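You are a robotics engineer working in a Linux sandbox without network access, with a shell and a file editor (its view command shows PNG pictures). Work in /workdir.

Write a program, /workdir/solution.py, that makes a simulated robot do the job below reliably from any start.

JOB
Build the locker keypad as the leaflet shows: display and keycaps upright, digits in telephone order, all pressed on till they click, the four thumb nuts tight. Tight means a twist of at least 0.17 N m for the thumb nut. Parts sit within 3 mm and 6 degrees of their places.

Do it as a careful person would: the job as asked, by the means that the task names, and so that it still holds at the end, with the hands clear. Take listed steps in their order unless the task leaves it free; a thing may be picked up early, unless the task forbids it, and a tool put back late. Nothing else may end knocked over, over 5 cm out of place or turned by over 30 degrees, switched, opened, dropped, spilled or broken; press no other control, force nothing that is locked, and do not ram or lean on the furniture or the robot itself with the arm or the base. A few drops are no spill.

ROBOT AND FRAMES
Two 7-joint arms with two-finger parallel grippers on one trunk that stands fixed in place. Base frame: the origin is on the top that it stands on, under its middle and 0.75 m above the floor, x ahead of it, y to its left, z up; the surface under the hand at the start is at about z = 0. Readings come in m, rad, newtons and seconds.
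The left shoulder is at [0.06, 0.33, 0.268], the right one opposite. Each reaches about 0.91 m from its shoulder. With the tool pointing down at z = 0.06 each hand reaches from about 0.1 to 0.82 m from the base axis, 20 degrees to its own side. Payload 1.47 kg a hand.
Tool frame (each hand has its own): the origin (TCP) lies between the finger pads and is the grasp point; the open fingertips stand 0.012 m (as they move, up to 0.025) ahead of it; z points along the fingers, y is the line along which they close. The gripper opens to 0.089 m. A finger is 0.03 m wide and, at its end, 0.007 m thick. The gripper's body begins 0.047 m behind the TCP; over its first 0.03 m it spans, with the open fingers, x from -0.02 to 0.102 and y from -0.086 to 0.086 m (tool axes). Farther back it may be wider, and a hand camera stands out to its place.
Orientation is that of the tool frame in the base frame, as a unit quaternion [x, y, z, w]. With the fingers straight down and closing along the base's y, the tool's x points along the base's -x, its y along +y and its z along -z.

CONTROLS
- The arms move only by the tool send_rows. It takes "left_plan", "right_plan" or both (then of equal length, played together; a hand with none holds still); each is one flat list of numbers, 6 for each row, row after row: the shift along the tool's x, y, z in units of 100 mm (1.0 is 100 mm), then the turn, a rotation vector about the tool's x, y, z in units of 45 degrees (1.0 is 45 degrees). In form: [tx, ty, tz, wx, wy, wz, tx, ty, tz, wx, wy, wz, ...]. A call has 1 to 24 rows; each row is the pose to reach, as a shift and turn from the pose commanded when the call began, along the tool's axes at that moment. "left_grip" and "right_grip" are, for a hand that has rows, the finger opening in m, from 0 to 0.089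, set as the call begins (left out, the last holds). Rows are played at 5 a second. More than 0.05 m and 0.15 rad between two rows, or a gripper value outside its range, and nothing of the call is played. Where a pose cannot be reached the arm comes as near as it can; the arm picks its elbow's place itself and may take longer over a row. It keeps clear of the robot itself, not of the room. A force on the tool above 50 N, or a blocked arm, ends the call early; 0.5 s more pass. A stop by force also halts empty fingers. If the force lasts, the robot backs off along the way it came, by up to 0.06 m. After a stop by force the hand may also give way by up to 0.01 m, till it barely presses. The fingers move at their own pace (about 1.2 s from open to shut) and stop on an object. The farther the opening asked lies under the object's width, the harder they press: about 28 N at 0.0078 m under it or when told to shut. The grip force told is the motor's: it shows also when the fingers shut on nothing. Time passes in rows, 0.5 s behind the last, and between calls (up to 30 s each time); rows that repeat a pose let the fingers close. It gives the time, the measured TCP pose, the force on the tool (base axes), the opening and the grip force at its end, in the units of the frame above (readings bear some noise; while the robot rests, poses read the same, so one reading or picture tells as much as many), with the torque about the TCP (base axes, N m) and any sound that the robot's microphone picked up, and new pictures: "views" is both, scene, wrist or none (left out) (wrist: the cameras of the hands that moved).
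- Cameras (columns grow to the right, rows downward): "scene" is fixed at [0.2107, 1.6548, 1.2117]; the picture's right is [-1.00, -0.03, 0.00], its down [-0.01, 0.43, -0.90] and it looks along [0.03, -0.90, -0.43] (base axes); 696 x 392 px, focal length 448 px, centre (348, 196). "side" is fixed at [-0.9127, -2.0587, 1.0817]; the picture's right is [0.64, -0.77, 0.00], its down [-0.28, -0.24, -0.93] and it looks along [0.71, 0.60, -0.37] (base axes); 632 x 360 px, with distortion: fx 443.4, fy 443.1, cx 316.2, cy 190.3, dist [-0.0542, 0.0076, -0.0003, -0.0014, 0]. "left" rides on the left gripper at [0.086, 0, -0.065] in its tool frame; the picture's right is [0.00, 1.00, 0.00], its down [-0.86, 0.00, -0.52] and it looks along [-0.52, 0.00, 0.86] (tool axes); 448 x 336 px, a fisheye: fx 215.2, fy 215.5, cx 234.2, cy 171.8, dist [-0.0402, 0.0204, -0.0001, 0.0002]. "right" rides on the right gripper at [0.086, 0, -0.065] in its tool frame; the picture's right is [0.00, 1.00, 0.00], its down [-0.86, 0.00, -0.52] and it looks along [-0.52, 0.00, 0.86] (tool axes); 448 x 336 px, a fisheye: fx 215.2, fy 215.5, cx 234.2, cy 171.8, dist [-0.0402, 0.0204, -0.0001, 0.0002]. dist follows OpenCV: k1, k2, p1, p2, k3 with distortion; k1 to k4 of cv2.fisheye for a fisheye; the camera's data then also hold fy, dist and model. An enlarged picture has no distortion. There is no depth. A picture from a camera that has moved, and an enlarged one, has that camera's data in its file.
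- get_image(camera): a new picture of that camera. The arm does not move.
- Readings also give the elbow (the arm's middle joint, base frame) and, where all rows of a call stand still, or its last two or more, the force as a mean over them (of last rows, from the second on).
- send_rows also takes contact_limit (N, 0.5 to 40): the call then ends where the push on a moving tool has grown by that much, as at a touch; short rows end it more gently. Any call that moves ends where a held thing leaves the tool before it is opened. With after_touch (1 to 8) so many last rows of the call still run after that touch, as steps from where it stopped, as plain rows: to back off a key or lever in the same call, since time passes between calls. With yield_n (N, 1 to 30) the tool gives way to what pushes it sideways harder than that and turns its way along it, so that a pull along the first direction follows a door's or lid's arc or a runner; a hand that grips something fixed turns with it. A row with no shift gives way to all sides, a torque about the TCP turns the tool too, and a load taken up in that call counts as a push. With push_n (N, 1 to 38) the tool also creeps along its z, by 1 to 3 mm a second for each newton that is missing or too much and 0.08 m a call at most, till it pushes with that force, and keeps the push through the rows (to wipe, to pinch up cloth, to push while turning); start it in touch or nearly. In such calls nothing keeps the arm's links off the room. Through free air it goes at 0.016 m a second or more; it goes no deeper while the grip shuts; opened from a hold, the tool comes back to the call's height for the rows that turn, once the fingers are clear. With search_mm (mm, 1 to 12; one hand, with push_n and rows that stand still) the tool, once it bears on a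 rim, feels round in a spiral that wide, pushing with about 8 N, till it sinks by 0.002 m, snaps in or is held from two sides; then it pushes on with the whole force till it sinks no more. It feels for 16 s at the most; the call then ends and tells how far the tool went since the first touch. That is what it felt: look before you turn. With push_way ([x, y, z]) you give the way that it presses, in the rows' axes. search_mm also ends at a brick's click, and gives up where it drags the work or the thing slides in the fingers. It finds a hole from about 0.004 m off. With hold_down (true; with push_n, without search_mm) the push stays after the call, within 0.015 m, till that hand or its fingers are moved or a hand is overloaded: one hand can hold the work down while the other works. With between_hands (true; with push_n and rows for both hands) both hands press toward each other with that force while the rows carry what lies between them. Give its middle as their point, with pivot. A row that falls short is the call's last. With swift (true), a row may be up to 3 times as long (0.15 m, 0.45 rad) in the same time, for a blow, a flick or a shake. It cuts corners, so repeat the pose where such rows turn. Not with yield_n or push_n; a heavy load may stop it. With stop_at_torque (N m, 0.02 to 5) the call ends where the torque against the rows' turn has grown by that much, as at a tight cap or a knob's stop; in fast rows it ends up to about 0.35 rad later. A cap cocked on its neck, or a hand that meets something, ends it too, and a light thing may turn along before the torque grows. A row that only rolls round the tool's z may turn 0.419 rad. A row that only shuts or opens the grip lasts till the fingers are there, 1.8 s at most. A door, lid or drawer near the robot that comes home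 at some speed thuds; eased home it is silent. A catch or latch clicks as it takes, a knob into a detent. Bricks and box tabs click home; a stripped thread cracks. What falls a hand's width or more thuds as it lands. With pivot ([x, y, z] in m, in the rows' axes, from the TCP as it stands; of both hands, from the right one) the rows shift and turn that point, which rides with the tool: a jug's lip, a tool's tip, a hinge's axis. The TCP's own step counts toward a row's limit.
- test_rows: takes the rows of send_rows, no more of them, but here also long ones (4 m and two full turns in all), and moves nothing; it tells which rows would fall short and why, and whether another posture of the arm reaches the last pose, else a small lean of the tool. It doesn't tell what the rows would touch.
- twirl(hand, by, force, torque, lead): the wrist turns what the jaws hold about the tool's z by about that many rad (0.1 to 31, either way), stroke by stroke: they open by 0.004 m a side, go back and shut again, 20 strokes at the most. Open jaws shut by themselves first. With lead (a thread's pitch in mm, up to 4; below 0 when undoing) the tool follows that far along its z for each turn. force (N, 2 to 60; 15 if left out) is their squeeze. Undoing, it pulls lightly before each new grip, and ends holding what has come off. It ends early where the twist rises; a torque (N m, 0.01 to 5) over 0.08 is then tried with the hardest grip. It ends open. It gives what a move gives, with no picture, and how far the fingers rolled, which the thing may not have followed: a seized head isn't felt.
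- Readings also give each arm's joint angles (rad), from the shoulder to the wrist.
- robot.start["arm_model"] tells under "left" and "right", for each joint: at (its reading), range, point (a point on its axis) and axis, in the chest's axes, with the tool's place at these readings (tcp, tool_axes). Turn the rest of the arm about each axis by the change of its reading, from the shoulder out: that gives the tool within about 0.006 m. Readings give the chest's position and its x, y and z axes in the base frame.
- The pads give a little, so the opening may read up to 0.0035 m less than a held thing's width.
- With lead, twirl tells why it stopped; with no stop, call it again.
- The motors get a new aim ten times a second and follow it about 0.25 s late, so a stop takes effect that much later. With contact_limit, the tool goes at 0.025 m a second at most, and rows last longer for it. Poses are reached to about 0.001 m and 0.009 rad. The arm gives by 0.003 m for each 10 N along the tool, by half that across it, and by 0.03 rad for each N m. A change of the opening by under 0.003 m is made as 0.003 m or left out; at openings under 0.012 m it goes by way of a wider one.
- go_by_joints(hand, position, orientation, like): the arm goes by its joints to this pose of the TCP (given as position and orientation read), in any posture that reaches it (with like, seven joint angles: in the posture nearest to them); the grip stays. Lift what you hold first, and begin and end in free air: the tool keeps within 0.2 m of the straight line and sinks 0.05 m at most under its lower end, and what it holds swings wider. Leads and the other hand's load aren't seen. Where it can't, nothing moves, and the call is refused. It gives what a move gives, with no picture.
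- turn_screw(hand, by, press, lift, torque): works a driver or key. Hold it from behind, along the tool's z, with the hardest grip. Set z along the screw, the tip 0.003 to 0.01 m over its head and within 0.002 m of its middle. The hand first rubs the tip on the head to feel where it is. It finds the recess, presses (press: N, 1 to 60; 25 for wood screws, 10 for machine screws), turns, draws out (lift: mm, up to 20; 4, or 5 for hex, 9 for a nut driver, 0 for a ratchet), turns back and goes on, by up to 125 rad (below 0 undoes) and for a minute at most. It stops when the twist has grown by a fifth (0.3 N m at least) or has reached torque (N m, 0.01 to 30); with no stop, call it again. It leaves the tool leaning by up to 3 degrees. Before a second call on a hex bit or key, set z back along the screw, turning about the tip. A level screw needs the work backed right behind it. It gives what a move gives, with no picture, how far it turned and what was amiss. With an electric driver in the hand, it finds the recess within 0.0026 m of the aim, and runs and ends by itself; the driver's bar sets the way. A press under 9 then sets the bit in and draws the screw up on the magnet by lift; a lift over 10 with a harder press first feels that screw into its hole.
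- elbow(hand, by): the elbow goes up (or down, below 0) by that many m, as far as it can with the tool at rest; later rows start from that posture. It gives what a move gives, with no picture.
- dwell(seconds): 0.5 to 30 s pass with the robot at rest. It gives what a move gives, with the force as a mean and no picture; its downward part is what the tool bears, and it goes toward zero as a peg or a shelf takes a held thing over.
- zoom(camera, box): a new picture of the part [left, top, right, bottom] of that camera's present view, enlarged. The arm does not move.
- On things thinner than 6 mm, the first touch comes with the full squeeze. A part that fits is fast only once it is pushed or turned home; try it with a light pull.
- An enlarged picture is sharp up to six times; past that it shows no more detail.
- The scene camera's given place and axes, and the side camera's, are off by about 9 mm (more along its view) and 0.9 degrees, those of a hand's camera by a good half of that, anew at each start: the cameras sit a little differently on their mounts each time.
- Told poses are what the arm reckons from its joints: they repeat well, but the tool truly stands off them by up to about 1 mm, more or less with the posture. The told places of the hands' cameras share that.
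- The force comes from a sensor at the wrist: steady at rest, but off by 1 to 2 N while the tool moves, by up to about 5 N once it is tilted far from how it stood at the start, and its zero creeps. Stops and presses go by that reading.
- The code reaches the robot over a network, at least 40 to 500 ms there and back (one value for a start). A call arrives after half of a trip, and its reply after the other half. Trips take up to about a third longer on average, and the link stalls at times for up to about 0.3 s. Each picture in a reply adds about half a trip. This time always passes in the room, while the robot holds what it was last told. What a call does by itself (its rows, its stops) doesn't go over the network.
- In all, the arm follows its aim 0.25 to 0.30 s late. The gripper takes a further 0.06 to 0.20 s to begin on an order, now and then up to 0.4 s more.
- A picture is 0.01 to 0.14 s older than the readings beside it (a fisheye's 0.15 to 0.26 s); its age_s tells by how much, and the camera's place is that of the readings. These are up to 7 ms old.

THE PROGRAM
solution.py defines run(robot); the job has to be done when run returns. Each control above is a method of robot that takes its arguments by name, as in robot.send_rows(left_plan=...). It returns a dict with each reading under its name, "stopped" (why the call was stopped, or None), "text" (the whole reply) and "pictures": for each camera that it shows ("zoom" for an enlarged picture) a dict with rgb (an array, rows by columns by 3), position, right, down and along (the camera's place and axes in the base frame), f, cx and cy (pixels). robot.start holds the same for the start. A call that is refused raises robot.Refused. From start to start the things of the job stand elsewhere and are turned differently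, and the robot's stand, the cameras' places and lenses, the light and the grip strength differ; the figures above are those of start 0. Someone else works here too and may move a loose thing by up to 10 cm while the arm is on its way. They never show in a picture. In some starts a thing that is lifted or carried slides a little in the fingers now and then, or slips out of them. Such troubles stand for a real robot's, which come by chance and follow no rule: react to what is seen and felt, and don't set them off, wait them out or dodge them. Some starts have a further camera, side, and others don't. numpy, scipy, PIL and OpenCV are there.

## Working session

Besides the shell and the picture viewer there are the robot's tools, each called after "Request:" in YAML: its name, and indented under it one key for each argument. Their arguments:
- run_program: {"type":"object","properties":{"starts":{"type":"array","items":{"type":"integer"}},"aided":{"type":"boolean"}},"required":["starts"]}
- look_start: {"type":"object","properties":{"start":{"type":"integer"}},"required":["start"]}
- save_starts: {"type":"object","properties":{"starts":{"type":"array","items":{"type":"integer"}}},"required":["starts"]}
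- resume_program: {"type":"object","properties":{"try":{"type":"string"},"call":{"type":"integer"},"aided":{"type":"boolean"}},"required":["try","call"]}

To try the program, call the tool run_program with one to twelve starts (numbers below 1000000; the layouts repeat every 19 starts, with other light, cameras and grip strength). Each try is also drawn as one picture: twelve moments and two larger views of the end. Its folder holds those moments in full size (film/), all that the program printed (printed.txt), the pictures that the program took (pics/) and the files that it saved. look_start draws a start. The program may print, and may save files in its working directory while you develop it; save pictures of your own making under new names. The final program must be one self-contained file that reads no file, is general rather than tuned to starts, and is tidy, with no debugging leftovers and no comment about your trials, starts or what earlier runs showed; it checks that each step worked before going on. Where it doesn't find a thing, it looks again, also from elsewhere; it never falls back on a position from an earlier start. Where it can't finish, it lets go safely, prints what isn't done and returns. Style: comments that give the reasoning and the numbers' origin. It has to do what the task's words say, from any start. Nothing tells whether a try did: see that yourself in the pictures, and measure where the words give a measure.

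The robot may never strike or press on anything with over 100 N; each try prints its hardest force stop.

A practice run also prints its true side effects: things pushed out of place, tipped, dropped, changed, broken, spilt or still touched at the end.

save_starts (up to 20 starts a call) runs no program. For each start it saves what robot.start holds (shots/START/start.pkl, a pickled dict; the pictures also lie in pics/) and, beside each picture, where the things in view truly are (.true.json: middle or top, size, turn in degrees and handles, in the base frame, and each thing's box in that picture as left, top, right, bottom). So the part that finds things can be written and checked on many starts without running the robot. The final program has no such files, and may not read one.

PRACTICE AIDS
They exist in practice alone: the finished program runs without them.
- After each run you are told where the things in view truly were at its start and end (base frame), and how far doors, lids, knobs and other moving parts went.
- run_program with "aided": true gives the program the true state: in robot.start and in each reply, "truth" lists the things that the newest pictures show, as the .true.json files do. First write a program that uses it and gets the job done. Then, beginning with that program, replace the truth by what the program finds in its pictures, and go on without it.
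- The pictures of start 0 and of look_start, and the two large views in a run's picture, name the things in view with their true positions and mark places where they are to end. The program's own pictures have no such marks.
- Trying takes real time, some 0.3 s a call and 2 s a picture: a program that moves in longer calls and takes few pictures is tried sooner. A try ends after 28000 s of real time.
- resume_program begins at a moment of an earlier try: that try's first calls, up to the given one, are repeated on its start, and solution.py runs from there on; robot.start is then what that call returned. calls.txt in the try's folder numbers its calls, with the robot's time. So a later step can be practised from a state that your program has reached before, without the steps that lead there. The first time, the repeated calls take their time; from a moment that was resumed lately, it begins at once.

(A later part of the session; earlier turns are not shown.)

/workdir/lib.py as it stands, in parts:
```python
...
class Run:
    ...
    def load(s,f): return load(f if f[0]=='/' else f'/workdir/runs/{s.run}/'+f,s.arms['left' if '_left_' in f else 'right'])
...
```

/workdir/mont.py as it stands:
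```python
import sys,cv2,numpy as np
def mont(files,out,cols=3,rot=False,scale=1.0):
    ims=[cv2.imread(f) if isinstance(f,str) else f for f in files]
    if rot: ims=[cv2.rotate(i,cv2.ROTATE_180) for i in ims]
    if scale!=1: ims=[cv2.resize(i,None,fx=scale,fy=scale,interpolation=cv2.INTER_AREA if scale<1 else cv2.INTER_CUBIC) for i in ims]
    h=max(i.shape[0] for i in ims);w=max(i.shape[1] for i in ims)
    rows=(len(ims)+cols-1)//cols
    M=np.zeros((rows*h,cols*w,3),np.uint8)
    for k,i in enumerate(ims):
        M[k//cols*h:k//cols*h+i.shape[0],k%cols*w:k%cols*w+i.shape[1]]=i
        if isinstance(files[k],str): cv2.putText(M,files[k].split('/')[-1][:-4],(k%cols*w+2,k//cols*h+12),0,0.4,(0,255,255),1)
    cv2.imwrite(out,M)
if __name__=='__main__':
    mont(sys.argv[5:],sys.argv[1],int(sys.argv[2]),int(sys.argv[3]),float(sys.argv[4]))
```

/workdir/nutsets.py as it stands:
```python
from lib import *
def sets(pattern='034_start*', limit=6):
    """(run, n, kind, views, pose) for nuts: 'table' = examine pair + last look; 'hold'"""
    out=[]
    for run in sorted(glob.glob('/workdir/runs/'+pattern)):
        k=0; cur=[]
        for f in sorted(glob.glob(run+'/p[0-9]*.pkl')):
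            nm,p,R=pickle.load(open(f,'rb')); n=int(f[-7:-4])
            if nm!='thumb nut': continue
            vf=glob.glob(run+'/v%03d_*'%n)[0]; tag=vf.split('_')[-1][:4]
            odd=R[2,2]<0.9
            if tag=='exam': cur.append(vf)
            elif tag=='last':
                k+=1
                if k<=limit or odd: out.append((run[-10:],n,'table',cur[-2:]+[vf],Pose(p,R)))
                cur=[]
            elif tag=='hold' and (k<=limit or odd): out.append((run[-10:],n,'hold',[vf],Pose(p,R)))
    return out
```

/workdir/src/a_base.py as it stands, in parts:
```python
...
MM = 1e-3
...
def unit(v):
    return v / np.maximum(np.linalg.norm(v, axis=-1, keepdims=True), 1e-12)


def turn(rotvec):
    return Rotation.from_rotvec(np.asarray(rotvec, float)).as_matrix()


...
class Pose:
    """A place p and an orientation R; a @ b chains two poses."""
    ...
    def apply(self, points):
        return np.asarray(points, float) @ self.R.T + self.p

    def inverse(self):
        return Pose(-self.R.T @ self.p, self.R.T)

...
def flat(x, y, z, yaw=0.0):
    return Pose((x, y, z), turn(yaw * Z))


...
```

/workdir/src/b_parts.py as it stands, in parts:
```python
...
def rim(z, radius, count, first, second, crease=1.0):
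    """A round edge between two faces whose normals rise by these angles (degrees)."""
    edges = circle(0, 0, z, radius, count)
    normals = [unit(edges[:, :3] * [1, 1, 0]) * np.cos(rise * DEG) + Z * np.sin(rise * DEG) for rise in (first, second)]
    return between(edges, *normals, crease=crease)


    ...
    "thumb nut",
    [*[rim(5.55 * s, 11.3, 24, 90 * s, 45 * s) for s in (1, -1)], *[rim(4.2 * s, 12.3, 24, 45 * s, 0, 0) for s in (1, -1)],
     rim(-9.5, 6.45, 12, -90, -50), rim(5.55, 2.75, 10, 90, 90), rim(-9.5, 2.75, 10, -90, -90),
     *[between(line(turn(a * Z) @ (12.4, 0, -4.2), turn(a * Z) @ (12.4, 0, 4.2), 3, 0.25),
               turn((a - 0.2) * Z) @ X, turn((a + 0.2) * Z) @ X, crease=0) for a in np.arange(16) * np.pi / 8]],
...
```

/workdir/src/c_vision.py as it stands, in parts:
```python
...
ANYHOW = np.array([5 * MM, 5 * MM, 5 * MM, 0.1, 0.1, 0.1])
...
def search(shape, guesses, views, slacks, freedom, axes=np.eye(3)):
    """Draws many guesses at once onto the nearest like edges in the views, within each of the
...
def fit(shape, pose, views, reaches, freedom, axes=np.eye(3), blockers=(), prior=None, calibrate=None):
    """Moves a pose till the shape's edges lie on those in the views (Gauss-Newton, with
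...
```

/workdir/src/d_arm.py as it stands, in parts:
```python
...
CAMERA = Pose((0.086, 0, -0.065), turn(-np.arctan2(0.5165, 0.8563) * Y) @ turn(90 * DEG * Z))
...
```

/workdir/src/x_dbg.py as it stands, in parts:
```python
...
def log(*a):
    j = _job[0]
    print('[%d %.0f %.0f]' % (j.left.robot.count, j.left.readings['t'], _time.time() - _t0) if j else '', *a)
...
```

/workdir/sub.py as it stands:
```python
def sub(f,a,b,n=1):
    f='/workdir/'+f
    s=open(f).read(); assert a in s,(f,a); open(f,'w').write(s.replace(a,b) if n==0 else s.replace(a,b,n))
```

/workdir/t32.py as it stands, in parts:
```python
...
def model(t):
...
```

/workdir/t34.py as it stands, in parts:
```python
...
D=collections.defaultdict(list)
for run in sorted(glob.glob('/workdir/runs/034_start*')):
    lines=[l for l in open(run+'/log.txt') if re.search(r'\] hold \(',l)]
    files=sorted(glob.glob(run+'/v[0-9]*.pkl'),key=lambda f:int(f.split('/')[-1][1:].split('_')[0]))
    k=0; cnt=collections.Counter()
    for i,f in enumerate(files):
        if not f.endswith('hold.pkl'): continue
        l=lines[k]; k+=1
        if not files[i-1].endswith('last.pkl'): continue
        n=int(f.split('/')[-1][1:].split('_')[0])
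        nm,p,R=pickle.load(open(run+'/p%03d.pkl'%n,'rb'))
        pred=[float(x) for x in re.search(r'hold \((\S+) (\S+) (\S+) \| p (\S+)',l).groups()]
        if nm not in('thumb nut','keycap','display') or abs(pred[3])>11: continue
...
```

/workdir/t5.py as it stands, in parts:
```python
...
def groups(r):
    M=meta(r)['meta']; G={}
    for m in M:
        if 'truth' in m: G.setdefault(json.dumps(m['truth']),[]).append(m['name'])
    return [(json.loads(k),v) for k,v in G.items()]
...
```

```bash
cd /workdir && python3 - <<'E'
from sub import sub
sub('src/b_parts.py','rim(5.55 * s, 11.3, 24','rim(5.6 * s, 11.38, 24')
sub('src/b_parts.py','rim(4.2 * s, 12.3, 24','rim(4.2 * s, 12.38, 24')
sub('src/b_parts.py','rim(5.55, 2.75','rim(5.6, 2.75')
sub('src/b_parts.py','(12.4, 0, -4.2), turn(a * Z) @ (12.4, 0, 4.2)','(12.45, 0, -4.2), turn(a * Z) @ (12.45, 0, 4.2)')
E
python3 t34.py | grep thumb; cd runs; for s in 52 45; do sed 's/np.float64//g' 034_start$s/log.txt | head -50 | cut -c1-170 | awk '/===== display/{exit} {print}'; done
```

```text
('thumb nut', '_start1') 6 los, lateral, y: mean [-0.7   0.11  0.03] sd [0.77 0.24 0.37]
('thumb nut', '_start2') 6 los, lateral, y: mean [-0.91 -0.01  0.2 ] sd [0.16 0.2  0.13]
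('thumb nut', '_start3') 6 los, lateral, y: mean [-1.13 -0.09 -0.14] sd [0.27 0.1  0.16]
('thumb nut', '_start8') 6 los, lateral, y: mean [-0.43 -0.28 -0.35] sd [0.43 0.13 0.31]
('thumb nut', 'start34') 4 los, lateral, y: mean [-0.75 -0.13 -0.18] sd [0.48 0.1  0.52]
('thumb nut', 'start38') 6 los, lateral, y: mean [-0.85  0.05 -0.01] sd [0.53 0.19 0.27]
('thumb nut', 'start42') 6 los, lateral, y: mean [-0.35  0.13 -0.67] sd [0.38 0.37 0.18]
('thumb nut', 'start45') 6 los, lateral, y: mean [-1.07  0.04 -0.9 ] sd [0.37 0.29 0.14]
('thumb nut', 'start50') 6 los, lateral, y: mean [-0.59 -0.24  0.18] sd [0.35 0.27 0.21]
('thumb nut', 'start52') 6 los, lateral, y: mean [-0.4  -0.12 -0.61] sd [0.56 0.23 0.12]
('thumb nut', 'start54') 6 los, lateral, y: mean [-0.76  0.02 -0.29] sd [0.57 0.12 0.09]
[11 11 32]    reach a view of the table 0 True 6
[30 43 94] find big front plate (371.66 219.55 17.29 | yaw 0.35 lean -0.00 -0.00) 0.75
[45 66 146] find big circuit board (359.93 -213.92 11.03 | yaw 0.46 lean 0.00 0.00) 0.47
[45 66 146] find big circuit board (370.44 -43.54 12.74 | yaw 0.29 lean 0.00 0.00) 0.2
[45 66 147] find big circuit board (319.12 -43.77 14.06 | yaw -179.76 lean 0.00 -0.00) 0.18
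[63 99 194]    elbow
[64 100 222] find big housing (372.26 219.06 7.97 | yaw -0.02 lean -0.00 -0.00) 0.19
[64 100 223] find big housing (362.06 -20.32 9.53 | yaw 0.06 lean -0.00 0.00) 0.75
[64 100 231] find big circuit board (359.78 -210.98 12.74 | yaw -0.04 lean -0.00 -0.00) 0.71
[64 100 237] find big front plate (369.31 215.74 22.49 | yaw 0.00 lean -0.00 -0.00) 0.84
[64 100 260] survey (200.31 -19.90 12.00 | yaw 0.05 lean 0.02 0.00) [('c', [360.0, -211.0]), ('f', [369.0, 216.0]), ('d', [384.0, 433.0]), ('k', [181.0, -370.0]), ('k', [
[64 100 260] ===== circuit board right (360.26 -211.05 13.88 | yaw -0.03 lean -0.04 -0.07)
[70 125 293] big (360.38 -211.22 14.19 | yaw -0.07 lean 0.05 -0.06) 0.97
[70 125 293] grips [(1.3), (1.5), (1.8), (3.2)]
[72 129 298] grip (356.35 -211.21 40.87 | yaw 179.93 lean 0.23 179.94) lean 0 hold (4.0 -0.0 26.7 | p 0.0 r 0.0) 0.0325 strain 0
[73 129 300] last look (360.48 -211.11 14.14 | yaw -0.04 lean 0.03 -0.05) 0.97
[76 135 308] gripped 0.016 [-0.14 -1.   -0.02]
[78 137 315] hold (3.9 -0.0 26.7 | p 0.0 r 0.0) -> (3.4 0.9 26.9 | p 0.5 r -0.6) 0.97
[81 140 323] hold (3.4 0.9 26.9 | p 0.5 r -0.6) -> (3.6 1.4 27.0 | p 0.6 r -0.5) 0.97
[82 140 326] keypad (352.82 -13.73 11.40 | yaw 0.04 lean -0.28 -0.15) 0.82
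[84 145 334]    rel (-0.26 -0.19 17.98 | yaw 0.11 lean -0.19 -0.00) [0.0, 0.0, -1.5] 0
[85 147 339]    rel (0.39 0.41 13.87 | yaw 0.11 lean -0.19 0.11) [0.2, 0.0, -1.4] 0
[86 165 383]    rel (3.59 0.41 13.78 | yaw -0.00 lean 0.04 -0.12) [0.9, 0.5, 4.0] 0
[87 165 386] hold (3.6 1.4 27.0 | p 0.6 r -0.5) -> (3.6 1.2 26.7 | p 0.9 r -0.2) 0.95
[87 165 386]    rel (3.65 0.63 14.03 | yaw 0.02 lean 0.36 0.26) [0.9, 0.5, 4.0] 0
[87 165 386] AGAIN
[91 170 399] hold (3.6 1.2 26.7 | p 0.9 r -0.2) -> (3.4 1.0 26.6 | p 1.0 r -0.3) 0.95
[92 170 402] keypad (352.22 -21.80 12.09 | yaw 0.28 lean -0.00 -0.00) 0.88
[95 175 413]    rel (-0.04 -0.43 18.26 | yaw -0.09 lean -0.10 0.04) [0.1, 0.0, -1.5] 0
[96 178 419]    rel (-0.14 0.18 12.53 | yaw 0.02 lean -0.10 0.50) [0.1, -0.2, -0.4] 0
[97 195 465]    rel (1.36 -2.09 12.07 | yaw -0.09 lean -0.22 -0.19) [1.0, -0.6, 7.1] 0
[98 195 468] hold (3.4 1.0 26.6 | p 1.0 r -0.3) -> (3.4 1.0 26.5 | p 2.5 r 0.4) 0.98
[98 195 468]    rel (1.38 -2.04 12.20 | yaw -0.20 lean 0.53 1.31) [1.0, -0.6, 7.1] 0
[98 195 468] AGAIN
[102 200 480] hold (3.4 1.0 26.5 | p 2.5 r 0.4) -> (3.5 0.8 26.4 | p 2.4 r 0.4) 0.98
[103 200 483] keypad (352.62 -14.10 12.01 | yaw 0.25 lean 0.00 -0.00) 0.78
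[105 204 490]    rel (-0.48 -0.31 18.13 | yaw 0.02 lean -0.25 0.27) [0.0, 0.4, -1.6] 0
[106 206 495]    rel (-0.03 0.10 14.24 | yaw 0.03 lean -0.03 0.15) [0.3, 0.4, -0.3] 0
[107 224 544]    rel (-1.67 -9.08 12.21 | yaw 0.15 lean 0.20 0.38) [2.8, -1.7, 7.4] 0
[108 224 546] hold (3.5 0.8 26.4 | p 2.4 r 0.4) -> (3.2 0.9 26.3 | p 3.1 r 0.3) 0.97
[108 224 546]    rel (-1.98 -9.17 12.32 | yaw -0.03 lean 0.11 1.00) [2.8, -1.7, 7.4] 0
[108 224 546] AGAIN
[109 227 554] TROUBLE the circuit board would not go home 
Looking anew, as the circuit board would not go home.
[113 232 567] set down (355.83 -210.08 40.24 | yaw 168.30 lean 17.90 175.96) lean 3 part (360.48 -211.11 14.14 | yaw -0.04 lean 0.03 -0.05) drop 0
[135 258 621] find big keypad (362.12 -20.20 9.70 | yaw 0.05 lean -0.01 0.00) 0.78
[135 258 623] find big circuit board (360.60 -210.93 12.89 | yaw -0.33 lean -0.00 0.00) 0.72
[135 258 624] find big front plate (388.68 -22.71 20.94 | yaw 180.00 lean 0.00 0.00) 0.28
[135 258 625] find big front plate (369.15 215.86 21.95 | yaw 0.06 lean -0.00 0.00) 0.82
[135 258 634] survey (200.31 -19.90 12.00 | yaw 0.05 lean 0.02 0.00) [('c', [361.0, -211.0]), ('f', [369.0, 216.0]), ('d', [383.0, 433.0]), ('k', [181.0, -370.0]), ('k', 
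[29 40 83] find big front plate (361.93 222.05 27.12 | yaw -0.03 lean 0.00 0.00) 0.82
[44 66 133] find big circuit board (358.78 -205.79 22.57 | yaw -0.13 lean -0.00 0.00) 0.49
[44 66 133] find big circuit board (377.32 -30.12 14.88 | yaw -0.26 lean 0.00 -0.00) 0.2
[44 66 133] find big circuit board (284.45 -29.74 14.48 | yaw -0.18 lean 0.00 -0.00) 0.2
[62 102 189]    elbow
[63 103 216] find big housing (372.33 218.12 7.67 | yaw -0.00 lean -0.00 -0.00) 0.21
[63 103 217] find big housing (362.09 -20.56 9.97 | yaw 0.15 lean -0.00 -0.00) 0.72
[63 103 224] find big circuit board (360.22 -211.18 12.20 | yaw 0.05 lean -0.00 0.00) 0.67
[63 103 229] find big front plate (369.21 214.99 22.72 | yaw -0.12 lean -0.00 -0.00) 0.84
[63 103 257] survey (200.10 -20.61 12.00 | yaw 0.02 lean -0.00 -0.00) [('c', [361.0, -211.0]), ('f', [369.0, 215.0]), ('d', [404.0, 376.0]), ('k', [188.0, -225.0]), ('k',
[63 103 257] ===== circuit board right (360.65 -211.22 13.46 | yaw -0.01 lean 0.02 -0.01)
[69 129 291] big (360.99 -210.98 14.12 | yaw -0.03 lean 0.00 -0.10) 0.91
[69 129 292] grips [(1.3), (1.5), (1.8), (3.2)]
[71 133 296] grip (356.94 -210.98 40.80 | yaw 179.97 lean 0.10 179.90) lean 0 hold (4.0 -0.0 26.7 | p 0.0 r 0.0) 0.0324 strain 0
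[72 133 300] last look (361.04 -210.92 14.13 | yaw -0.02 lean -0.02 -0.12) 0.95
[75 140 308] gripped 0.0158 [ 0.09 -0.09 -0.1 ]
[77 142 315] hold (4.1 -0.0 26.6 | p 0.0 r 0.0) -> (3.8 0.9 26.6 | p 0.5 r 0.0) 0.94
[80 146 326] hold (3.8 0.9 26.6 | p 0.5 r 0.0) -> (4.4 1.0 26.8 | p 0.4 r 0.1) 0.93
[81 146 329] keypad (358.34 -20.37 11.17 | yaw -0.26 lean -0.30 -0.23) 0.0
[81 146 329] TROUBLE the keypad is not where it was 
Looking anew, as the keypad is not where it was.
[85 154 343] set down (356.39 -209.83 40.91 | yaw 156.99 lean 35.73 175.85) lean 1 part (361.04 -210.92 14.13 | yaw -0.02 lean -0.02 -0.12) drop 0
[107 183 405] find big keypad (364.06 220.48 10.70 | yaw 0.05 lean -0.00 -0.00) 0.25
[107 183 406] find big keypad (362.43 -20.63 10.28 | yaw 0.02 lean -0.00 -0.00) 0.79
[107 183 408] find big circuit board (360.15 -210.35 13.10 | yaw -0.47 lean -0.00 0.00) 0.65
[107 183 410] find big front plate (369.35 214.80 22.44 | yaw -0.00 lean -0.00 -0.00) 0.8
[107 183 420] survey (200.10 -20.61 12.00 | yaw 0.02 lean -0.00 -0.00) [('c', [361.0, -210.0]), ('f', [369.0, 215.0]), ('d', [404.0, 375.0]), ('k', [186.0, -225.0]), ('k'
[107 183 420] ===== circuit board right (360.68 -210.21 14.19 | yaw -0.48 lean 0.04 -0.05)
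[115 212 462] big (361.12 -210.20 14.14 | yaw -0.50 lean 0.05 0.07) 0.95
[115 212 462] grips [(1.3), (1.8), (2.3), (2.4)]
[117 216 468] grip (357.12 -210.19 40.83 | yaw -90.50 lean -179.95 1.56) lean 0 hold (0.0 4.0 26.7 | p 0.0 r 0.0) 0.0317 strain 0
[118 216 471] last look (361.13 -210.21 14.20 | yaw -0.49 lean 0.07 0.06) 0.96
[121 222 481] gripped 0.0158 [-0.11 -0.38  0.32]
[123 224 487] hold (-0.1 4.0 27.0 | p 0.0 r 0.0) -> (-0.2 4.5 27.1 | p -0.0 r 0.2) 0.85
[126 228 497] hold (-0.2 4.5 27.1 | p -0.0 r 0.2) -> (-0.1 4.7 27.0 | p -0.0 r 0.4) 0.87
[127 228 500] keypad (363.48 -20.82 11.92 | yaw -0.04 lean -0.00 -0.00) 0.93
[129 234 509]    rel (0.24 0.34 17.90 | yaw -0.33 lean -0.06 0.29) [0.3, 0.1, -1.4] 0
[130 238 520]    rel (-0.02 0.59 -0.49 | yaw -0.17 lean 0.02 0.20) [0.0, -0.4, -0.8] 0
[130 238 520]    rel (-0.02 0.59 -0.49 | yaw -0.17 lean 0.02 0.20) [0.0, -0.4, -0.8] 0
[130 238 520]    rel (-0.02 0.59 -0.49 | yaw -0.17 lean 0.02 0.20) [0.0, -0.4, -0.8] 0
[138 249 538] keypad (363.27 -20.84 12.02 | yaw -0.11 lean 0.00 0.01) 0.89
[138 249 539] seated (0.45 0.10 14.47 | yaw -0.21 lean -0.11 0.07) 0.92
[138 249 539] CHECKPOINT 138 2 rss 235 cpu 58
```

```bash
cd /workdir/runs && ls 034_start52/o0[012]* 034_start45/o0[012]* | tr '\n' ' '; python3 ../mont.py ../m.png 3 0 1 034_start52/o013_hold.jpg 034_start52/o014_keypad.jpg 034_start52/o017_keypad.jpg 034_start45/o013_hold.jpg 034_start45/o014_keypad.jpg 034_start3/o014_keypad.jpg
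```

```text
034_start45/o001_survey.jpg 034_start45/o002_survey.jpg 034_start45/o003_survey.jpg 034_start45/o004_survey.jpg 034_start45/o005_survey.jpg 034_start45/o006_survey.jpg 034_start45/o007_survey.jpg 034_start45/o008_survey.jpg 034_start45/o009_big.jpg 034_start45/o010_big.jpg 034_start45/o011_last.jpg 034_start45/o012_hold.jpg 034_start45/o013_hold.jpg 034_start45/o014_keypad.jpg 034_start45/o015_survey.jpg 034_start45/o016_survey.jpg 034_start45/o017_survey.jpg 034_start45/o018_survey.jpg 034_start45/o019_survey.jpg 034_start45/o020_survey.jpg 034_start45/o021_survey.jpg 034_start45/o022_survey.jpg 034_start45/o023_big.jpg 034_start45/o024_big.jpg 034_start45/o025_last.jpg 034_start45/o026_hold.jpg 034_start45/o027_hold.jpg 034_start45/o028_keypad.jpg 034_start45/o029_keypad.jpg 034_start52/o001_survey.jpg 034_start52/o002_survey.jpg 034_start52/o003_survey.jpg 034_start52/o004_survey.jpg 034_start52/o005_survey.jpg 034_start52/o006_survey.jpg 034_start52/o007_survey.jpg 034_start52/o008_survey.jpg 034_start52/o009_big.jpg 034_start52/o010_big.jpg 034_start52/o011_last.jpg 034_start52/o012_hold.jpg 034_start52/o013_hold.jpg 034_start52/o014_keypad.jpg 034_start52/o015_hold.jpg 034_start52/o016_hold.jpg 034_start52/o017_keypad.jpg 034_start52/o018_hold.jpg 034_start52/o019_hold.jpg 034_start52/o020_keypad.jpg 034_start52/o021_hold.jpg 034_start52/o022_survey.jpg 034_start52/o023_survey.jpg 034_start52/o024_survey.jpg 034_start52/o025_survey.jpg 034_start52/o026_survey.jpg 034_start52/o027_survey.jpg 034_start52/o028_survey.jpg 034_start52/o029_survey.jpg 
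```

View /workdir/m.png

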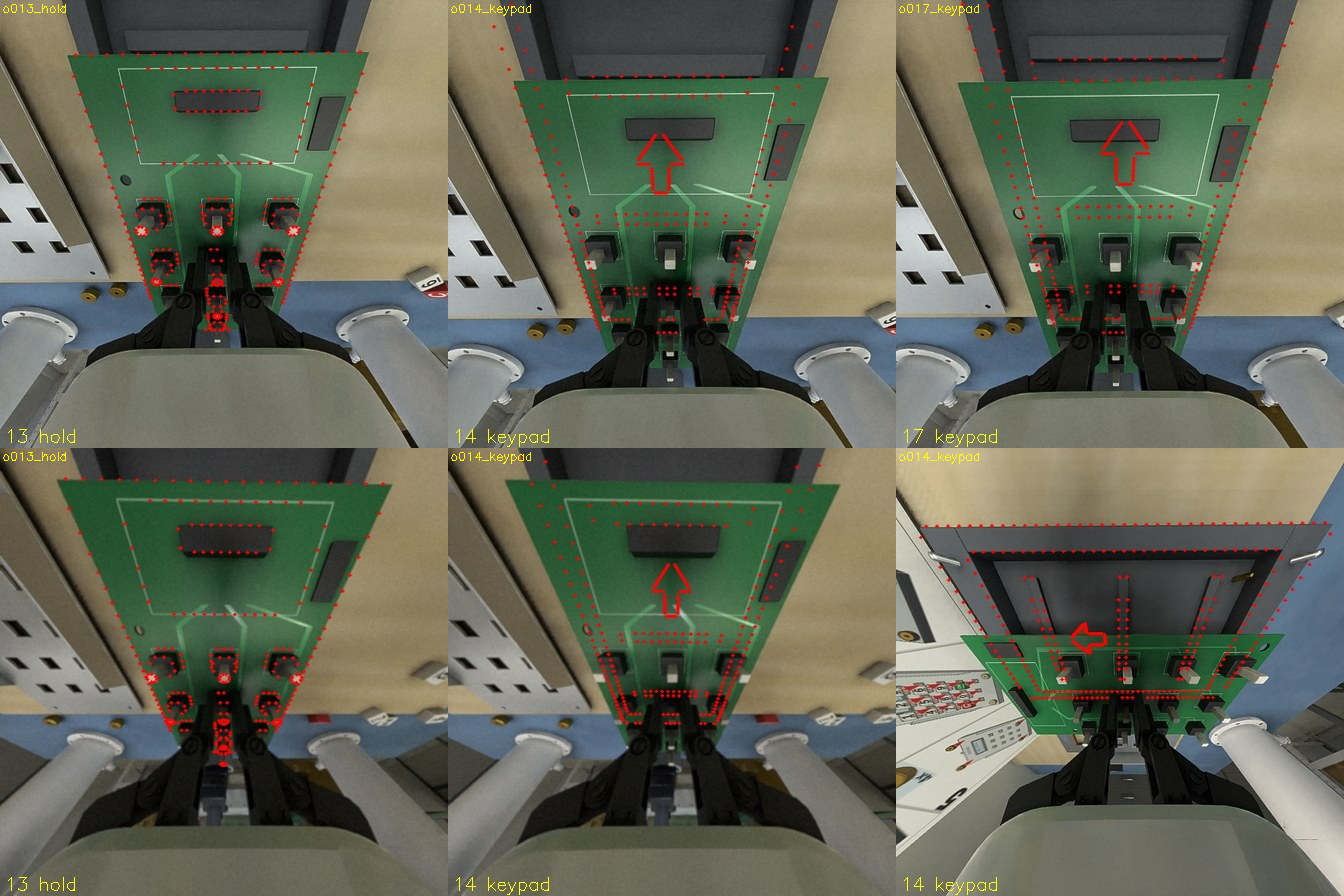

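```bash
cd /workdir && cat > t35.py <<'E'
from lib import *
import re
from t32 import model
S=[]
for run in sorted(glob.glob('/workdir/runs/034_start*')):
    lines=[l for l in open(run+'/log.txt') if re.search(r'\] hold \(',l)]
    files=sorted(glob.glob(run+'/v[0-9]*.pkl'),key=lambda f:int(f.split('/')[-1][1:].split('_')[0]))
    k=0; cnt=0
    for i,f in enumerate(files):
        if not f.endswith('hold.pkl'): continue
        l=lines[k]; k+=1
        if not files[i-1].endswith('last.pkl'): continue
        n=int(f.split('/')[-1][1:].split('_')[0])
        nm,p,R=pickle.load(open(run+'/p%03d.pkl'%n,'rb'))
        pred=[float(x) for x in re.search(r'hold \((\S+) (\S+) (\S+) \| p (\S+)',l).groups()]
        if nm!='thumb nut' or abs(pred[3])>1: continue
        cnt+=1
        if cnt>4: continue
        _,p0,R0=pickle.load(open(run+'/p%03d.pkl'%(n-1),'rb'))
        S.append((load(f),[load(g) for g in files[i-3:i]],np.array(pred[:3])*MM,Pose(p0,R0),Pose(p,R)))
def ev(t):
    m=model(t); a=[]
    for v,vs,pred,P0,P in S:
        new,s0=fit(m,P0,vs,(4,2.5,1.5),ANYHOW*np.repeat([0.5,0.02],3))
        pr=pred+(v.tool.R.T@(new.p-P0.p))*[1,0,1]
        start=Pose(v.tool.apply(pr+v.tool.inverse().apply(P.p)*[0,1,0]),flat(0,0,0,P.yaw).R)
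        pose,share=fit(m,start,[v],(6,4,2.5,1.5),np.array([5 * MM, MM, 3 * MM, 0.02, 0.2, 0.02]),v.tool.R)
        h=v.tool.inverse()@pose; los=unit(h.p-CAMERA.p); lat=np.cross(Y,los)
        a.append([(h.p-pr)@los*1e3,(h.p-pr)@lat*1e3,np.degrees(np.arctan2(h.R[0, 2], -h.R[2, 2])),share,s0,new.p[2]*1e3 if new.p[2]>.015 else new.p[2]*1e3+12])
    a=np.array(a); return a.mean(0),a.std(0)
t=np.array([5.6,1.4,11.38,12.38,2.75,6.45,3.9])
print(len(S),*ev(t))
for i in range(5): print(i,*ev(t+0.15*np.eye(7)[i]))
E
python3 t35.py
```

```text
44 [-0.52 -0.07 -0.24  0.99  0.98 21.1 ] [0.54 0.23 0.41 0.02 0.02 0.29]
0 [ 0.47 -0.16  0.29  0.98  0.98 20.93] [0.59 0.23 0.42 0.03 0.02 0.29]
1 [-0.92 -0.01 -0.47  0.98  0.98 21.16] [0.48 0.23 0.45 0.03 0.02 0.29]
2 [-0.68 -0.17 -0.96  0.98  0.98 20.8 ] [0.5  0.27 0.47 0.03 0.02 0.39]
3 [-0.06 -0.27  0.17  0.99  0.96 20.78] [0.55 0.22 0.45 0.02 0.03 0.27]
4 [-0.22 -0.08 -0.53  0.98  0.98 21.06] [0.51 0.24 0.37 0.02 0.03 0.3 ]
```

```bash
cd /workdir && python3 - <<'E'
from sub import sub
sub('src/b_parts.py','rim(5.6 * s, 11.38, 24','rim(5.65 * s, 11.33, 24')
sub('src/b_parts.py','rim(4.2 * s, 12.38, 24','rim(4.3 * s, 12.35, 24')
sub('src/b_parts.py','rim(5.6, 2.75','rim(5.65, 2.75')
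sub('src/b_parts.py','(12.45, 0, -4.2), turn(a * Z) @ (12.45, 0, 4.2)','(12.45, 0, -4.3), turn(a * Z) @ (12.45, 0, 4.3)')
E
cd runs; sed 's/np.float64//g' 034_start50/log.txt | awk '/===== display/{f=1} /===== thumb/{exit} f' | cut -c1-170 | head -90; echo; for d in 034_start*; do echo $d; sed 's/np.float64//g' $d/log.txt | awk '/=====/{f=($0~/display/)} f && /(rel|hold) \(/' | tail -5 | sed 's/.*->/   /' | cut -c1-120 | sed -n '1p;3,5p'; done
```

```text
[95 176 341] ===== display left (512.09 644.04 16.00 | yaw 26.22 lean 0.00 0.00)
[104 193 368] examine display (511.98 644.03 17.48 | yaw 26.28 lean -11.39 0.55) 0.93 2
[104 193 368]    read display 0.69 (511.98 644.03 17.48 | yaw -153.72 lean -11.39 0.55)
[104 193 368]    again display 0.69 1.0 (512.09 643.96 17.92 | yaw -153.72 lean -11.29 0.30)
[104 193 370] grips [(1.3), (2.1), (2.2), (2.4), (3.0), (3.2), (8.3), (8.5)]
[106 198 379] grip (510.45 647.36 39.29 | yaw 115.82 lean 153.01 74.04) lean 10 hold (0.0 0.0 21.7 | p 0.0 r 0.0) 0.0561 strain 0
[107 198 381] last look (512.10 643.96 17.84 | yaw -153.71 lean -11.25 0.29) 1.0
[110 205 391] gripped 0.0407 [-0.57  0.53 -0.41]
[112 208 399] hold (-0.6 0.0 21.3 | p 0.0 r 0.0) -> (-0.4 0.4 21.1 | p 0.2 r -3.1) 1.0
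[112 208 399]    in hand display 0.68
[116 217 419] hold (-0.4 0.4 21.1 | p 0.2 r -3.1) -> (-0.6 -0.3 21.2 | p 0.2 r -4.1) 1.0
[118 217 425] keypad (361.75 180.19 11.57 | yaw 0.07 lean 0.03 0.01) 0.93
[118 217 425]    board (-0.11 0.02 -0.03 | yaw -0.02 lean -0.00 0.00) 0.96
[123 227 440]    rel (-0.06 0.07 12.43 | yaw -0.00 lean 0.02 -0.21) [-0.2, 0.6, -0.5] 0
[124 231 448]    rel (0.75 -0.14 0.93 | yaw -0.00 lean 0.02 -0.21) [-0.4, 0.6, 0.3] 0
[124 231 448]    rel (0.75 -0.14 0.93 | yaw -0.00 lean 0.02 -0.21) [-0.4, 0.6, 0.3] 0
[124 231 448]    rel (0.75 -0.14 0.93 | yaw -0.00 lean 0.02 -0.21) [-0.4, 0.6, 0.3] 0
[125 234 456]    rel (0.81 -0.25 0.62 | yaw 0.16 lean 0.02 -0.37) [-10.1, 2.7, 22.4] 0
[126 236 463]    rel (0.93 -0.25 0.41 | yaw -0.00 lean 0.02 -0.70) [-14.4, 4.1, 30.8] 0
[126 236 463] AGAIN
[130 241 475] hold (-0.6 -0.3 21.2 | p 0.2 r -4.1) -> (-0.5 -0.5 21.4 | p 0.3 r -4.1) 1.0
[132 241 481] keypad (361.87 180.43 11.82 | yaw 0.17 lean -0.00 -0.01) 0.93
[132 241 481]    board (-0.02 0.15 -0.02 | yaw 0.01 lean -0.00 0.00) 0.91
[134 248 491]    rel (-0.07 0.02 13.45 | yaw 0.20 lean 0.09 -0.04) [-0.2, 0.4, -0.3] 0
[135 252 500]    rel (0.05 0.20 0.65 | yaw 0.20 lean 0.09 -0.04) [-0.7, 0.5, 0.9] 0
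[135 252 500]    rel (0.05 0.20 0.65 | yaw 0.20 lean 0.09 -0.04) [-0.7, 0.5, 0.9] 0
[135 252 500]    rel (0.05 0.20 0.65 | yaw 0.20 lean 0.09 -0.04) [-0.7, 0.5, 0.9] 0
[136 254 508]    rel (0.40 -0.13 0.44 | yaw 0.28 lean 0.01 -0.45) [-11.6, 4.9, 23.2] 0
[137 257 516]    rel (0.53 -0.10 0.33 | yaw 0.28 lean 0.09 -0.53) [-14.2, 6.1, 29.3] 0
[137 257 516] AGAIN
[141 262 530] hold (-0.5 -0.5 21.4 | p 0.3 r -4.1) -> (-0.6 -0.5 21.1 | p 0.3 r -3.9) 1.0
[143 262 536] keypad (361.83 180.28 11.85 | yaw 0.20 lean -0.00 -0.01) 0.93
[143 262 537]    board (-0.07 0.06 -0.02 | yaw 0.05 lean -0.00 0.00) 0.96
[145 269 544]    rel (0.08 0.20 13.13 | yaw 0.04 lean -0.04 -0.09) [-0.3, 0.5, -0.1] 0
[146 272 551]    rel (0.10 -0.21 0.83 | yaw 0.04 lean -0.04 -0.09) [0.0, 0.6, 0.5] 0
[146 272 551]    rel (0.10 -0.21 0.83 | yaw 0.04 lean -0.04 -0.09) [0.0, 0.6, 0.5] 0
[146 272 551]    rel (0.10 -0.21 0.83 | yaw 0.04 lean -0.04 -0.09) [0.0, 0.6, 0.5] 0
[147 275 559]    rel (0.85 -0.55 0.62 | yaw 0.12 lean -0.12 -0.50) [-8.2, 3.4, 21.5] 0
[148 278 568]    rel (1.04 -0.52 0.41 | yaw 0.12 lean -0.04 -0.74) [-11.0, 4.6, 27.6] 0
[148 278 568] AGAIN
[149 280 575] TROUBLE the display would not go home 
Looking anew, as the display would not go home.
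[153 288 589] set down (311.51 10.47 43.71 | yaw 0.00 lean -0.00 0.00) lean 0 part (311.01 9.89 22.58 | yaw 0.21 lean -0.29 -3.89) drop 0
[178 325 653] find big keypad (363.82 179.26 10.97 | yaw 0.14 lean -0.00 0.00) 0.68
[178 325 654] find big front plate (362.05 176.95 26.16 | yaw 0.15 lean 0.00 0.00) 0.49
[178 325 655] find big front plate (369.31 415.27 21.80 | yaw 0.07 lean -0.00 0.00) 0.8
[178 325 663] survey (200.75 179.72 12.00 | yaw 0.09 lean 0.02 0.00) [('f', [369.0, 415.0]), ('d', [312.0, 9.0]), ('k', [192.0, -222.0]), ('k', [475.0, -286.0]), ('k', [5
[178 325 663] ===== display left (311.81 9.44 16.00 | yaw 0.25 lean 0.00 0.00)
[181 345 685]    elbow
[185 350 693] examine display (310.60 10.34 20.43 | yaw 0.50 lean 0.16 0.23) 0.92 2
[185 350 693]    read display 0.69 (310.60 10.34 20.43 | yaw 0.50 lean 0.16 0.23)
[185 350 693]    again display 0.68 1.0 (310.57 10.34 20.54 | yaw 0.50 lean 0.16 0.08)
[185 350 694] grips [(0.5), (1.5), (1.5), (1.5), (2.5), (2.5), (8.0), (8.0)]
[187 356 700] grip (310.57 10.28 42.24 | yaw 90.50 lean -179.83 -1.57) lean 0 hold (0.0 0.0 21.7 | p 0.0 r 0.0) 0.0556 strain 0
[188 356 702] last look (310.65 10.38 20.30 | yaw 0.49 lean 0.14 0.07) 1.0
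[191 363 711] gripped 0.0399 [ 0.17 -0.04  0.8 ]
[193 365 717] hold (0.2 0.0 22.5 | p 0.0 r 0.0) -> (-0.5 0.3 22.7 | p 0.5 r -0.3) 0.99
[193 365 717]    in hand display 0.54
[196 370 726] hold (-0.5 0.3 22.7 | p 0.5 r -0.3) -> (-0.3 0.7 22.6 | p 0.7 r -0.5) 1.0
[198 370 731] keypad (361.97 179.90 11.78 | yaw 0.19 lean 0.01 0.00) 0.93
[198 370 731]    board (0.15 -0.03 -0.04 | yaw 0.07 lean 0.00 0.00) 1.0
[203 380 744]    rel (-0.80 0.53 12.64 | yaw 0.16 lean 0.12 0.05) [0.2, 0.2, -0.6] 0
[204 384 752]    rel (-1.18 0.02 0.34 | yaw -0.00 lean 0.12 0.05) [0.2, 0.4, 1.1] 0
[204 384 752]    rel (-1.18 0.02 0.34 | yaw -0.00 lean 0.12 0.05) [0.2, 0.4, 1.1] 0
[204 384 752]    rel (-1.18 0.02 0.34 | yaw -0.00 lean 0.12 0.05) [0.2, 0.4, 1.1] 0
[205 386 757]    rel (0.02 -0.06 -0.85 | yaw 0.16 lean 0.20 0.30) [-7.2, 0.9, 20.1] 1
[207 391 765] CHECKPOINT 207 3 rss 234 cpu 57
[207 391 765] ===== front plate left (369.42 415.11 22.61 | yaw 0.08 lean -0.08 0.00)
[210 394 771]    elbow
[214 400 780] big (369.79 414.97 22.52 | yaw 0.08 lean -0.00 0.04) 0.99
[214 400 780] grips [(0.7), (0.8), (3.8), (5.0)]
[216 404 785] grip (369.68 498.72 50.30 | yaw -179.92 lean 0.27 -179.96) lean 0 hold (0.0 83.8 27.8 | p 0.0 r 0.0) 0.0181 strain 0
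[217 404 787] last look (369.71 415.01 22.52 | yaw 0.09 lean 0.01 0.06) 0.99
[220 410 796] gripped 0.0027 [ 0.41 -0.06 -0.61]
[222 413 804] hold (0.4 83.8 27.2 | p 0.0 r 0.0) -> (0.3 83.8 28.6 | p 0.2 r 1.0) 0.94
[225 418 818]    elbow
[226 419 820] hold (0.3 83.8 28.6 | p 0.2 r 1.0) -> (0.7 83.8 28.0 | p 0.1 r 1.2) 0.98
[227 419 824] keypad (363.15 179.80 12.02 | yaw 0.17 lean -0.00 -0.00) 0.92
[232 429 842]    rel (0.38 -0.18 19.29 | yaw 0.08 lean -0.32 0.08) [0.2, 0.6, -3.5] 0
[233 434 853]    rel (0.63 0.22 1.50 | yaw 0.08 lean -0.32 -0.03) [0.2, 0.5, -4.0] 0
[233 434 853]    rel (0.63 0.22 1.50 | yaw 0.08 lean -0.32 -0.03) [0.2, 0.5, -4.0] 0
[233 434 853]    rel (0.63 0.22 1.50 | yaw 0.08 lean -0.32 -0.03) [0.2, 0.5, -4.0] 0
[238 441 864]    elbow
[242 447 873] keypad (362.18 179.36 12.13 | yaw 0.09 lean -0.00 0.00) 0.99
[242 447 873] seated (0.69 0.07 28.98 | yaw 0.01 lean 0.07 0.11) 0.99
[242 447 873] CHECKPOINT 242 4 rss 234 cpu 60

034_start1
[117 176 399]    rel (0.76 -0.59 -0.02 | yaw 0.19 lean 0.07 -0.21) [-0.3, 0.0, 0.8] 0
[117 176 399]    rel (0.76 -0.59 -0.02 | yaw 0.19 lean 0.07 -0.21) [-0.3, 0.0, 0.8] 0
[118 178 405]    rel (1.39 -0.96 -0.62 | yaw 0.19 lean -0.09 -0.04) [-8.7, 1.6, 21.4] 0
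[119 180 411]    rel (1.51 -0.83 -1.72 | yaw 0.27 lean -0.25 0.12) [-13.1, 3.3, 31.6] 1
034_start2
[144 208 488]    rel (-0.53 0.22 12.75 | yaw 0.27 lean -0.26 -0.04) [0.0, -0.4, -0.4] 0
[145 212 495]    rel (0.37 -0.80 0.75 | yaw 0.27 lean -0.26 -0.04) [0.1, 0.2, 1.0] 0
[145 212 495]    rel (0.37 -0.80 0.75 | yaw 0.27 lean -0.26 -0.04) [0.1, 0.2, 1.0] 0
[146 214 502]    rel (0.70 -0.67 -0.75 | yaw 0.27 lean -0.42 0.12) [-6.9, 5.1, 21.1] 1
034_start3
[119 193 431]    rel (0.20 0.12 13.86 | yaw 0.23 lean -0.12 0.18) [-0.1, -0.1, -0.5] 0
[120 197 440]    rel (0.52 0.33 1.36 | yaw 0.23 lean -0.04 0.10) [-0.3, 0.0, 0.9] 0
[120 197 440]    rel (0.52 0.33 1.36 | yaw 0.23 lean -0.04 0.10) [-0.3, 0.0, 0.9] 0
[121 199 446]    rel (1.65 -0.51 -0.34 | yaw 0.39 lean 0.12 0.26) [-7.9, 4.3, 22.7] 1
034_start34
[116 173 404]    rel (0.27 -0.36 0.56 | yaw 0.25 lean 0.17 0.12) [-0.3, -0.3, 1.2] 0
[116 173 404]    rel (0.27 -0.36 0.56 | yaw 0.25 lean 0.17 0.12) [-0.3, -0.3, 1.2] 0
[117 175 410]    rel (1.44 -1.53 0.26 | yaw 0.09 lean 0.01 -0.04) [-7.4, 6.5, 21.6] 0
[118 177 416]    rel (1.37 -1.12 -0.74 | yaw 0.25 lean 0.01 0.12) [-11.5, 10.2, 31.0] 1
034_start38
[155 227 508]    rel (0.33 0.12 12.91 | yaw 0.12 lean 0.13 -0.16) [-0.3, 0.1, -0.9] 0
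[156 231 516]    rel (-0.48 0.21 0.61 | yaw 0.12 lean 0.13 -0.16) [0.1, 0.1, -0.1] 0
[156 231 516]    rel (-0.48 0.21 0.61 | yaw 0.12 lean 0.13 -0.16) [0.1, 0.1, -0.1] 0
[157 233 523]    rel (-0.42 1.07 -0.89 | yaw 0.12 lean 0.21 -0.08) [-6.6, 7.9, 22.8] 1
034_start42
[118 169 407]    rel (0.51 -0.47 14.02 | yaw 0.03 lean -0.12 0.19) [-0.1, -0.3, -0.2] 0
[119 173 414]    rel (0.90 -0.51 0.82 | yaw 0.03 lean 0.04 0.19) [-0.5, -0.1, 0.9] 0
[119 173 414]    rel (0.90 -0.51 0.82 | yaw 0.03 lean 0.04 0.19) [-0.5, -0.1, 0.9] 0
[120 175 420]    rel (0.83 -0.84 -0.58 | yaw -0.05 lean 0.20 0.35) [-7.4, 3.3, 20.8] 1
034_start45
[162 291 627]    rel (-0.25 -0.13 13.20 | yaw -0.06 lean 0.21 -0.02) [-0.7, 0.4, -0.4] 0
[163 295 634]    rel (0.06 -0.46 0.30 | yaw -0.06 lean 0.05 -0.02) [-0.9, 1.1, 1.1] 0
[163 295 634]    rel (0.06 -0.46 0.30 | yaw -0.06 lean 0.05 -0.02) [-0.9, 1.1, 1.1] 0
[164 297 639]    rel (0.10 -0.82 -1.20 | yaw 0.10 lean -0.12 0.14) [-9.3, 8.1, 20.4] 1
034_start50
[203 380 744]    rel (-0.80 0.53 12.64 | yaw 0.16 lean 0.12 0.05) [0.2, 0.2, -0.6] 0
[204 384 752]    rel (-1.18 0.02 0.34 | yaw -0.00 lean 0.12 0.05) [0.2, 0.4, 1.1] 0
[204 384 752]    rel (-1.18 0.02 0.34 | yaw -0.00 lean 0.12 0.05) [0.2, 0.4, 1.1] 0
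[205 386 757]    rel (0.02 -0.06 -0.85 | yaw 0.16 lean 0.20 0.30) [-7.2, 0.9, 20.1] 1
034_start52
[190 351 789]    rel (-0.08 0.34 13.01 | yaw 0.02 lean -0.09 0.31) [-0.7, -0.3, -0.8] 0
[191 355 795]    rel (0.32 0.21 0.92 | yaw 0.02 lean 0.07 0.31) [-0.6, -0.2, 0.3] 0
[191 355 795]    rel (0.32 0.21 0.92 | yaw 0.02 lean 0.07 0.31) [-0.6, -0.2, 0.3] 0
[192 357 801]    rel (0.35 0.10 -0.78 | yaw 0.01 lean 0.31 0.23) [-7.9, 6.3, 21.4] 1
034_start54
[122 190 438]    rel (0.55 -0.03 0.19 | yaw -0.10 lean 0.15 0.16) [-0.1, 0.3, 0.6] 0
[122 190 438]    rel (0.55 -0.03 0.19 | yaw -0.10 lean 0.15 0.16) [-0.1, 0.3, 0.6] 0
[123 192 444]    rel (1.65 -0.44 -0.11 | yaw -0.10 lean 0.15 0.16) [-7.0, 3.0, 21.3] 0
[124 195 450]    rel (1.48 -0.24 -1.01 | yaw -0.10 lean 0.15 0.32) [-11.0, 4.2, 29.0] 1
034_start8
[119 170 407]    rel (0.42 -0.30 13.19 | yaw -0.06 lean -0.06 -0.10) [-0.3, 0.4, -0.7] 0
[120 174 414]    rel (-0.14 0.03 0.99 | yaw -0.06 lean -0.06 -0.10) [-0.5, 0.5, 0.7] 0
[120 174 414]    rel (-0.14 0.03 0.99 | yaw -0.06 lean -0.06 -0.10) [-0.5, 0.5, 0.7] 0
[121 176 420]    rel (-0.85 0.75 -0.31 | yaw 0.03 lean -0.15 -0.18) [-7.2, 5.4, 22.9] 1
034_start9
[106 179 378] grip (514.86 478.33 42.30 | yaw 61.02 lean 157.36 -87.17) lean 0 hold (0.0 0.0 21.7 | p 0.0 r 0.0) 0.056 s
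```

```bash
cd /workdir && sed -n '115,120p' runs/034_start1/calls.txt | cut -c1-200; sed -n '123,127p' runs/034_start50/calls.txt | cut -c1-200; cat > solution.py <<'E'
import numpy as np
from scipy.spatial.transform import Rotation
def run(robot):
    r=robot.start; R=Rotation.from_quat(r['left_orientation']).as_matrix(); p=np.array(r['left_position'])
    out=(p-[0.06,0.33,0])*[1,1,0]; out/=np.linalg.norm(out)
    print('out',out)
    for f in (10,14,18,22,26,30,36):
        way=np.array([0,0,-1.])-0.2*out; way/=np.linalg.norm(way)
        r=robot.send_rows(left_plan=[0.]*48,push_n=f,push_way=[float(v) for v in R.T@way])
        print(f,r['left_position'],r['left_wrist_force'],r['left_moment'],r.get('heard'),r['stopped'])
        if r.get('heard'): break
E
```

```text
115 170.9 s send_rows
116 172.1 s send_rows
117 175.7 s send_rows
118 177.9 s send_rows
119 180.2 s send_rows
120 182.2 s send_rows
123 227.3 s send_rows
124 231.1 s send_rows
125 233.7 s send_rows
126 236.4 s send_rows
127 239.0 s send_rows
```

Request:
resume_program:
  try: "034_start50"
  call: 124

```text
start 50: the program ran to its end; ended at 250 s after 7 calls; force stops 0; side effects: keypad display is still touched; keypad case is still touched; picture: runs/035_start50/film.png
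truly, at the start (base frame, m): grey keypad housing middle [0.37, 0.18, 0.032], turned -90.0 degrees; green circuit board middle [0.36, -0.01, 0.025], turned -90.0 degrees; front plate middle [0.37, 0.415, 0.035], turned -90.0 degrees; display middle [0.513, 0.644, 0.018], turned 117.0 degrees; thumb nut middle [0.177, 0.36, 0.008], turned 25.0 degrees; thumb nut middle [0.17, 0.61, 0.008], turned -118.0 degrees; thumb nut middle [0.184, 0.453, 0.008], turned -22.0 degrees; thumb nut middle [0.281, 0.595, 0.02], turned 66.0 degrees; one keycap middle [0.465, -0.121, 0.02], turned -48.0 degrees; two keycap middle [0.188, -0.059, 0.015], turned 93.0 degrees; three keycap middle [0.57, -0.063, 0.02], turned 147.0 degrees; four keycap middle [0.282, -0.195, 0.02], turned -6.0 degrees; five keycap middle [0.474, -0.289, 0.008], turned 94.0 degrees; six keycap middle [0.169, 0.13, 0.008], turned 94.0 degrees; seven keycap middle [0.264, -0.135, 0.02], turned -41.0 degrees; eight keycap middle [0.517, -0.129, 0.02], turned 115.0 degrees
truly, at the end (base frame, m): grey keypad housing middle [0.37, 0.18, 0.032], turned -90.0 degrees; green circuit board middle [0.363, 0.181, 0.037], turned -90.0 degrees; front plate middle [0.37, 0.415, 0.035], turned -90.0 degrees; display middle [0.457, 0.181, 0.036], turned -90.0 degrees; thumb nut middle [0.177, 0.36, 0.008], turned 25.0 degrees; thumb nut middle [0.17, 0.61, 0.008], turned -118.0 degrees; thumb nut middle [0.184, 0.453, 0.008], turned -22.0 degrees; thumb nut middle [0.281, 0.595, 0.02], turned 66.0 degrees; one keycap middle [0.465, -0.121, 0.02], turned -48.0 degrees; two keycap middle [0.188, -0.059, 0.015], turned 93.0 degrees; three keycap middle [0.57, -0.063, 0.02], turned 147.0 degrees; four keycap middle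 [0.282, -0.195, 0.02], turned -6.0 degrees; five keycap middle [0.474, -0.289, 0.008], turned 94.0 degrees; six keycap middle [0.169, 0.13, 0.008], turned 94.0 degrees; seven keycap middle [0.264, -0.135, 0.02], turned -41.0 degrees; eight keycap middle [0.517, -0.129, 0.02], turned 115.0 degrees
out [ 0.93671511 -0.35009257  0.        ]
10 [0.4584, 0.1811, 0.0568] [-2.5, 0.8, 9.6] [-0.15, 0.12, 0.03] None None
14 [0.4584, 0.1811, 0.0568] [-5.0, 1.5, 15.1] [-0.11, 0.1, 0.05] None None
18 [0.4584, 0.1811, 0.0566] [-6.1, 3.0, 20.0] [-0.17, 0.03, 0.04] None None
22 [0.4584, 0.1811, 0.0565] [-7.7, 2.1, 25.0] [-0.18, -0.04, 0.04] None None
26 [0.4584, 0.1811, 0.0563] [-9.1, 2.5, 27.6] [-0.18, -0.1, 0.05] None None
30 [0.4584, 0.181, 0.0561] [-9.7, 3.6, 32.2] [-0.15, -0.18, 0.04] None None
36 [0.4584, 0.181, 0.0559] [-12.5, 3.0, 37.7] [-0.11, -0.29, 0.1] None None
```

```bash
cd /workdir && sed -i 's/-0.2\*out/-0.5*out/' solution.py
```

```text
(no output)
```

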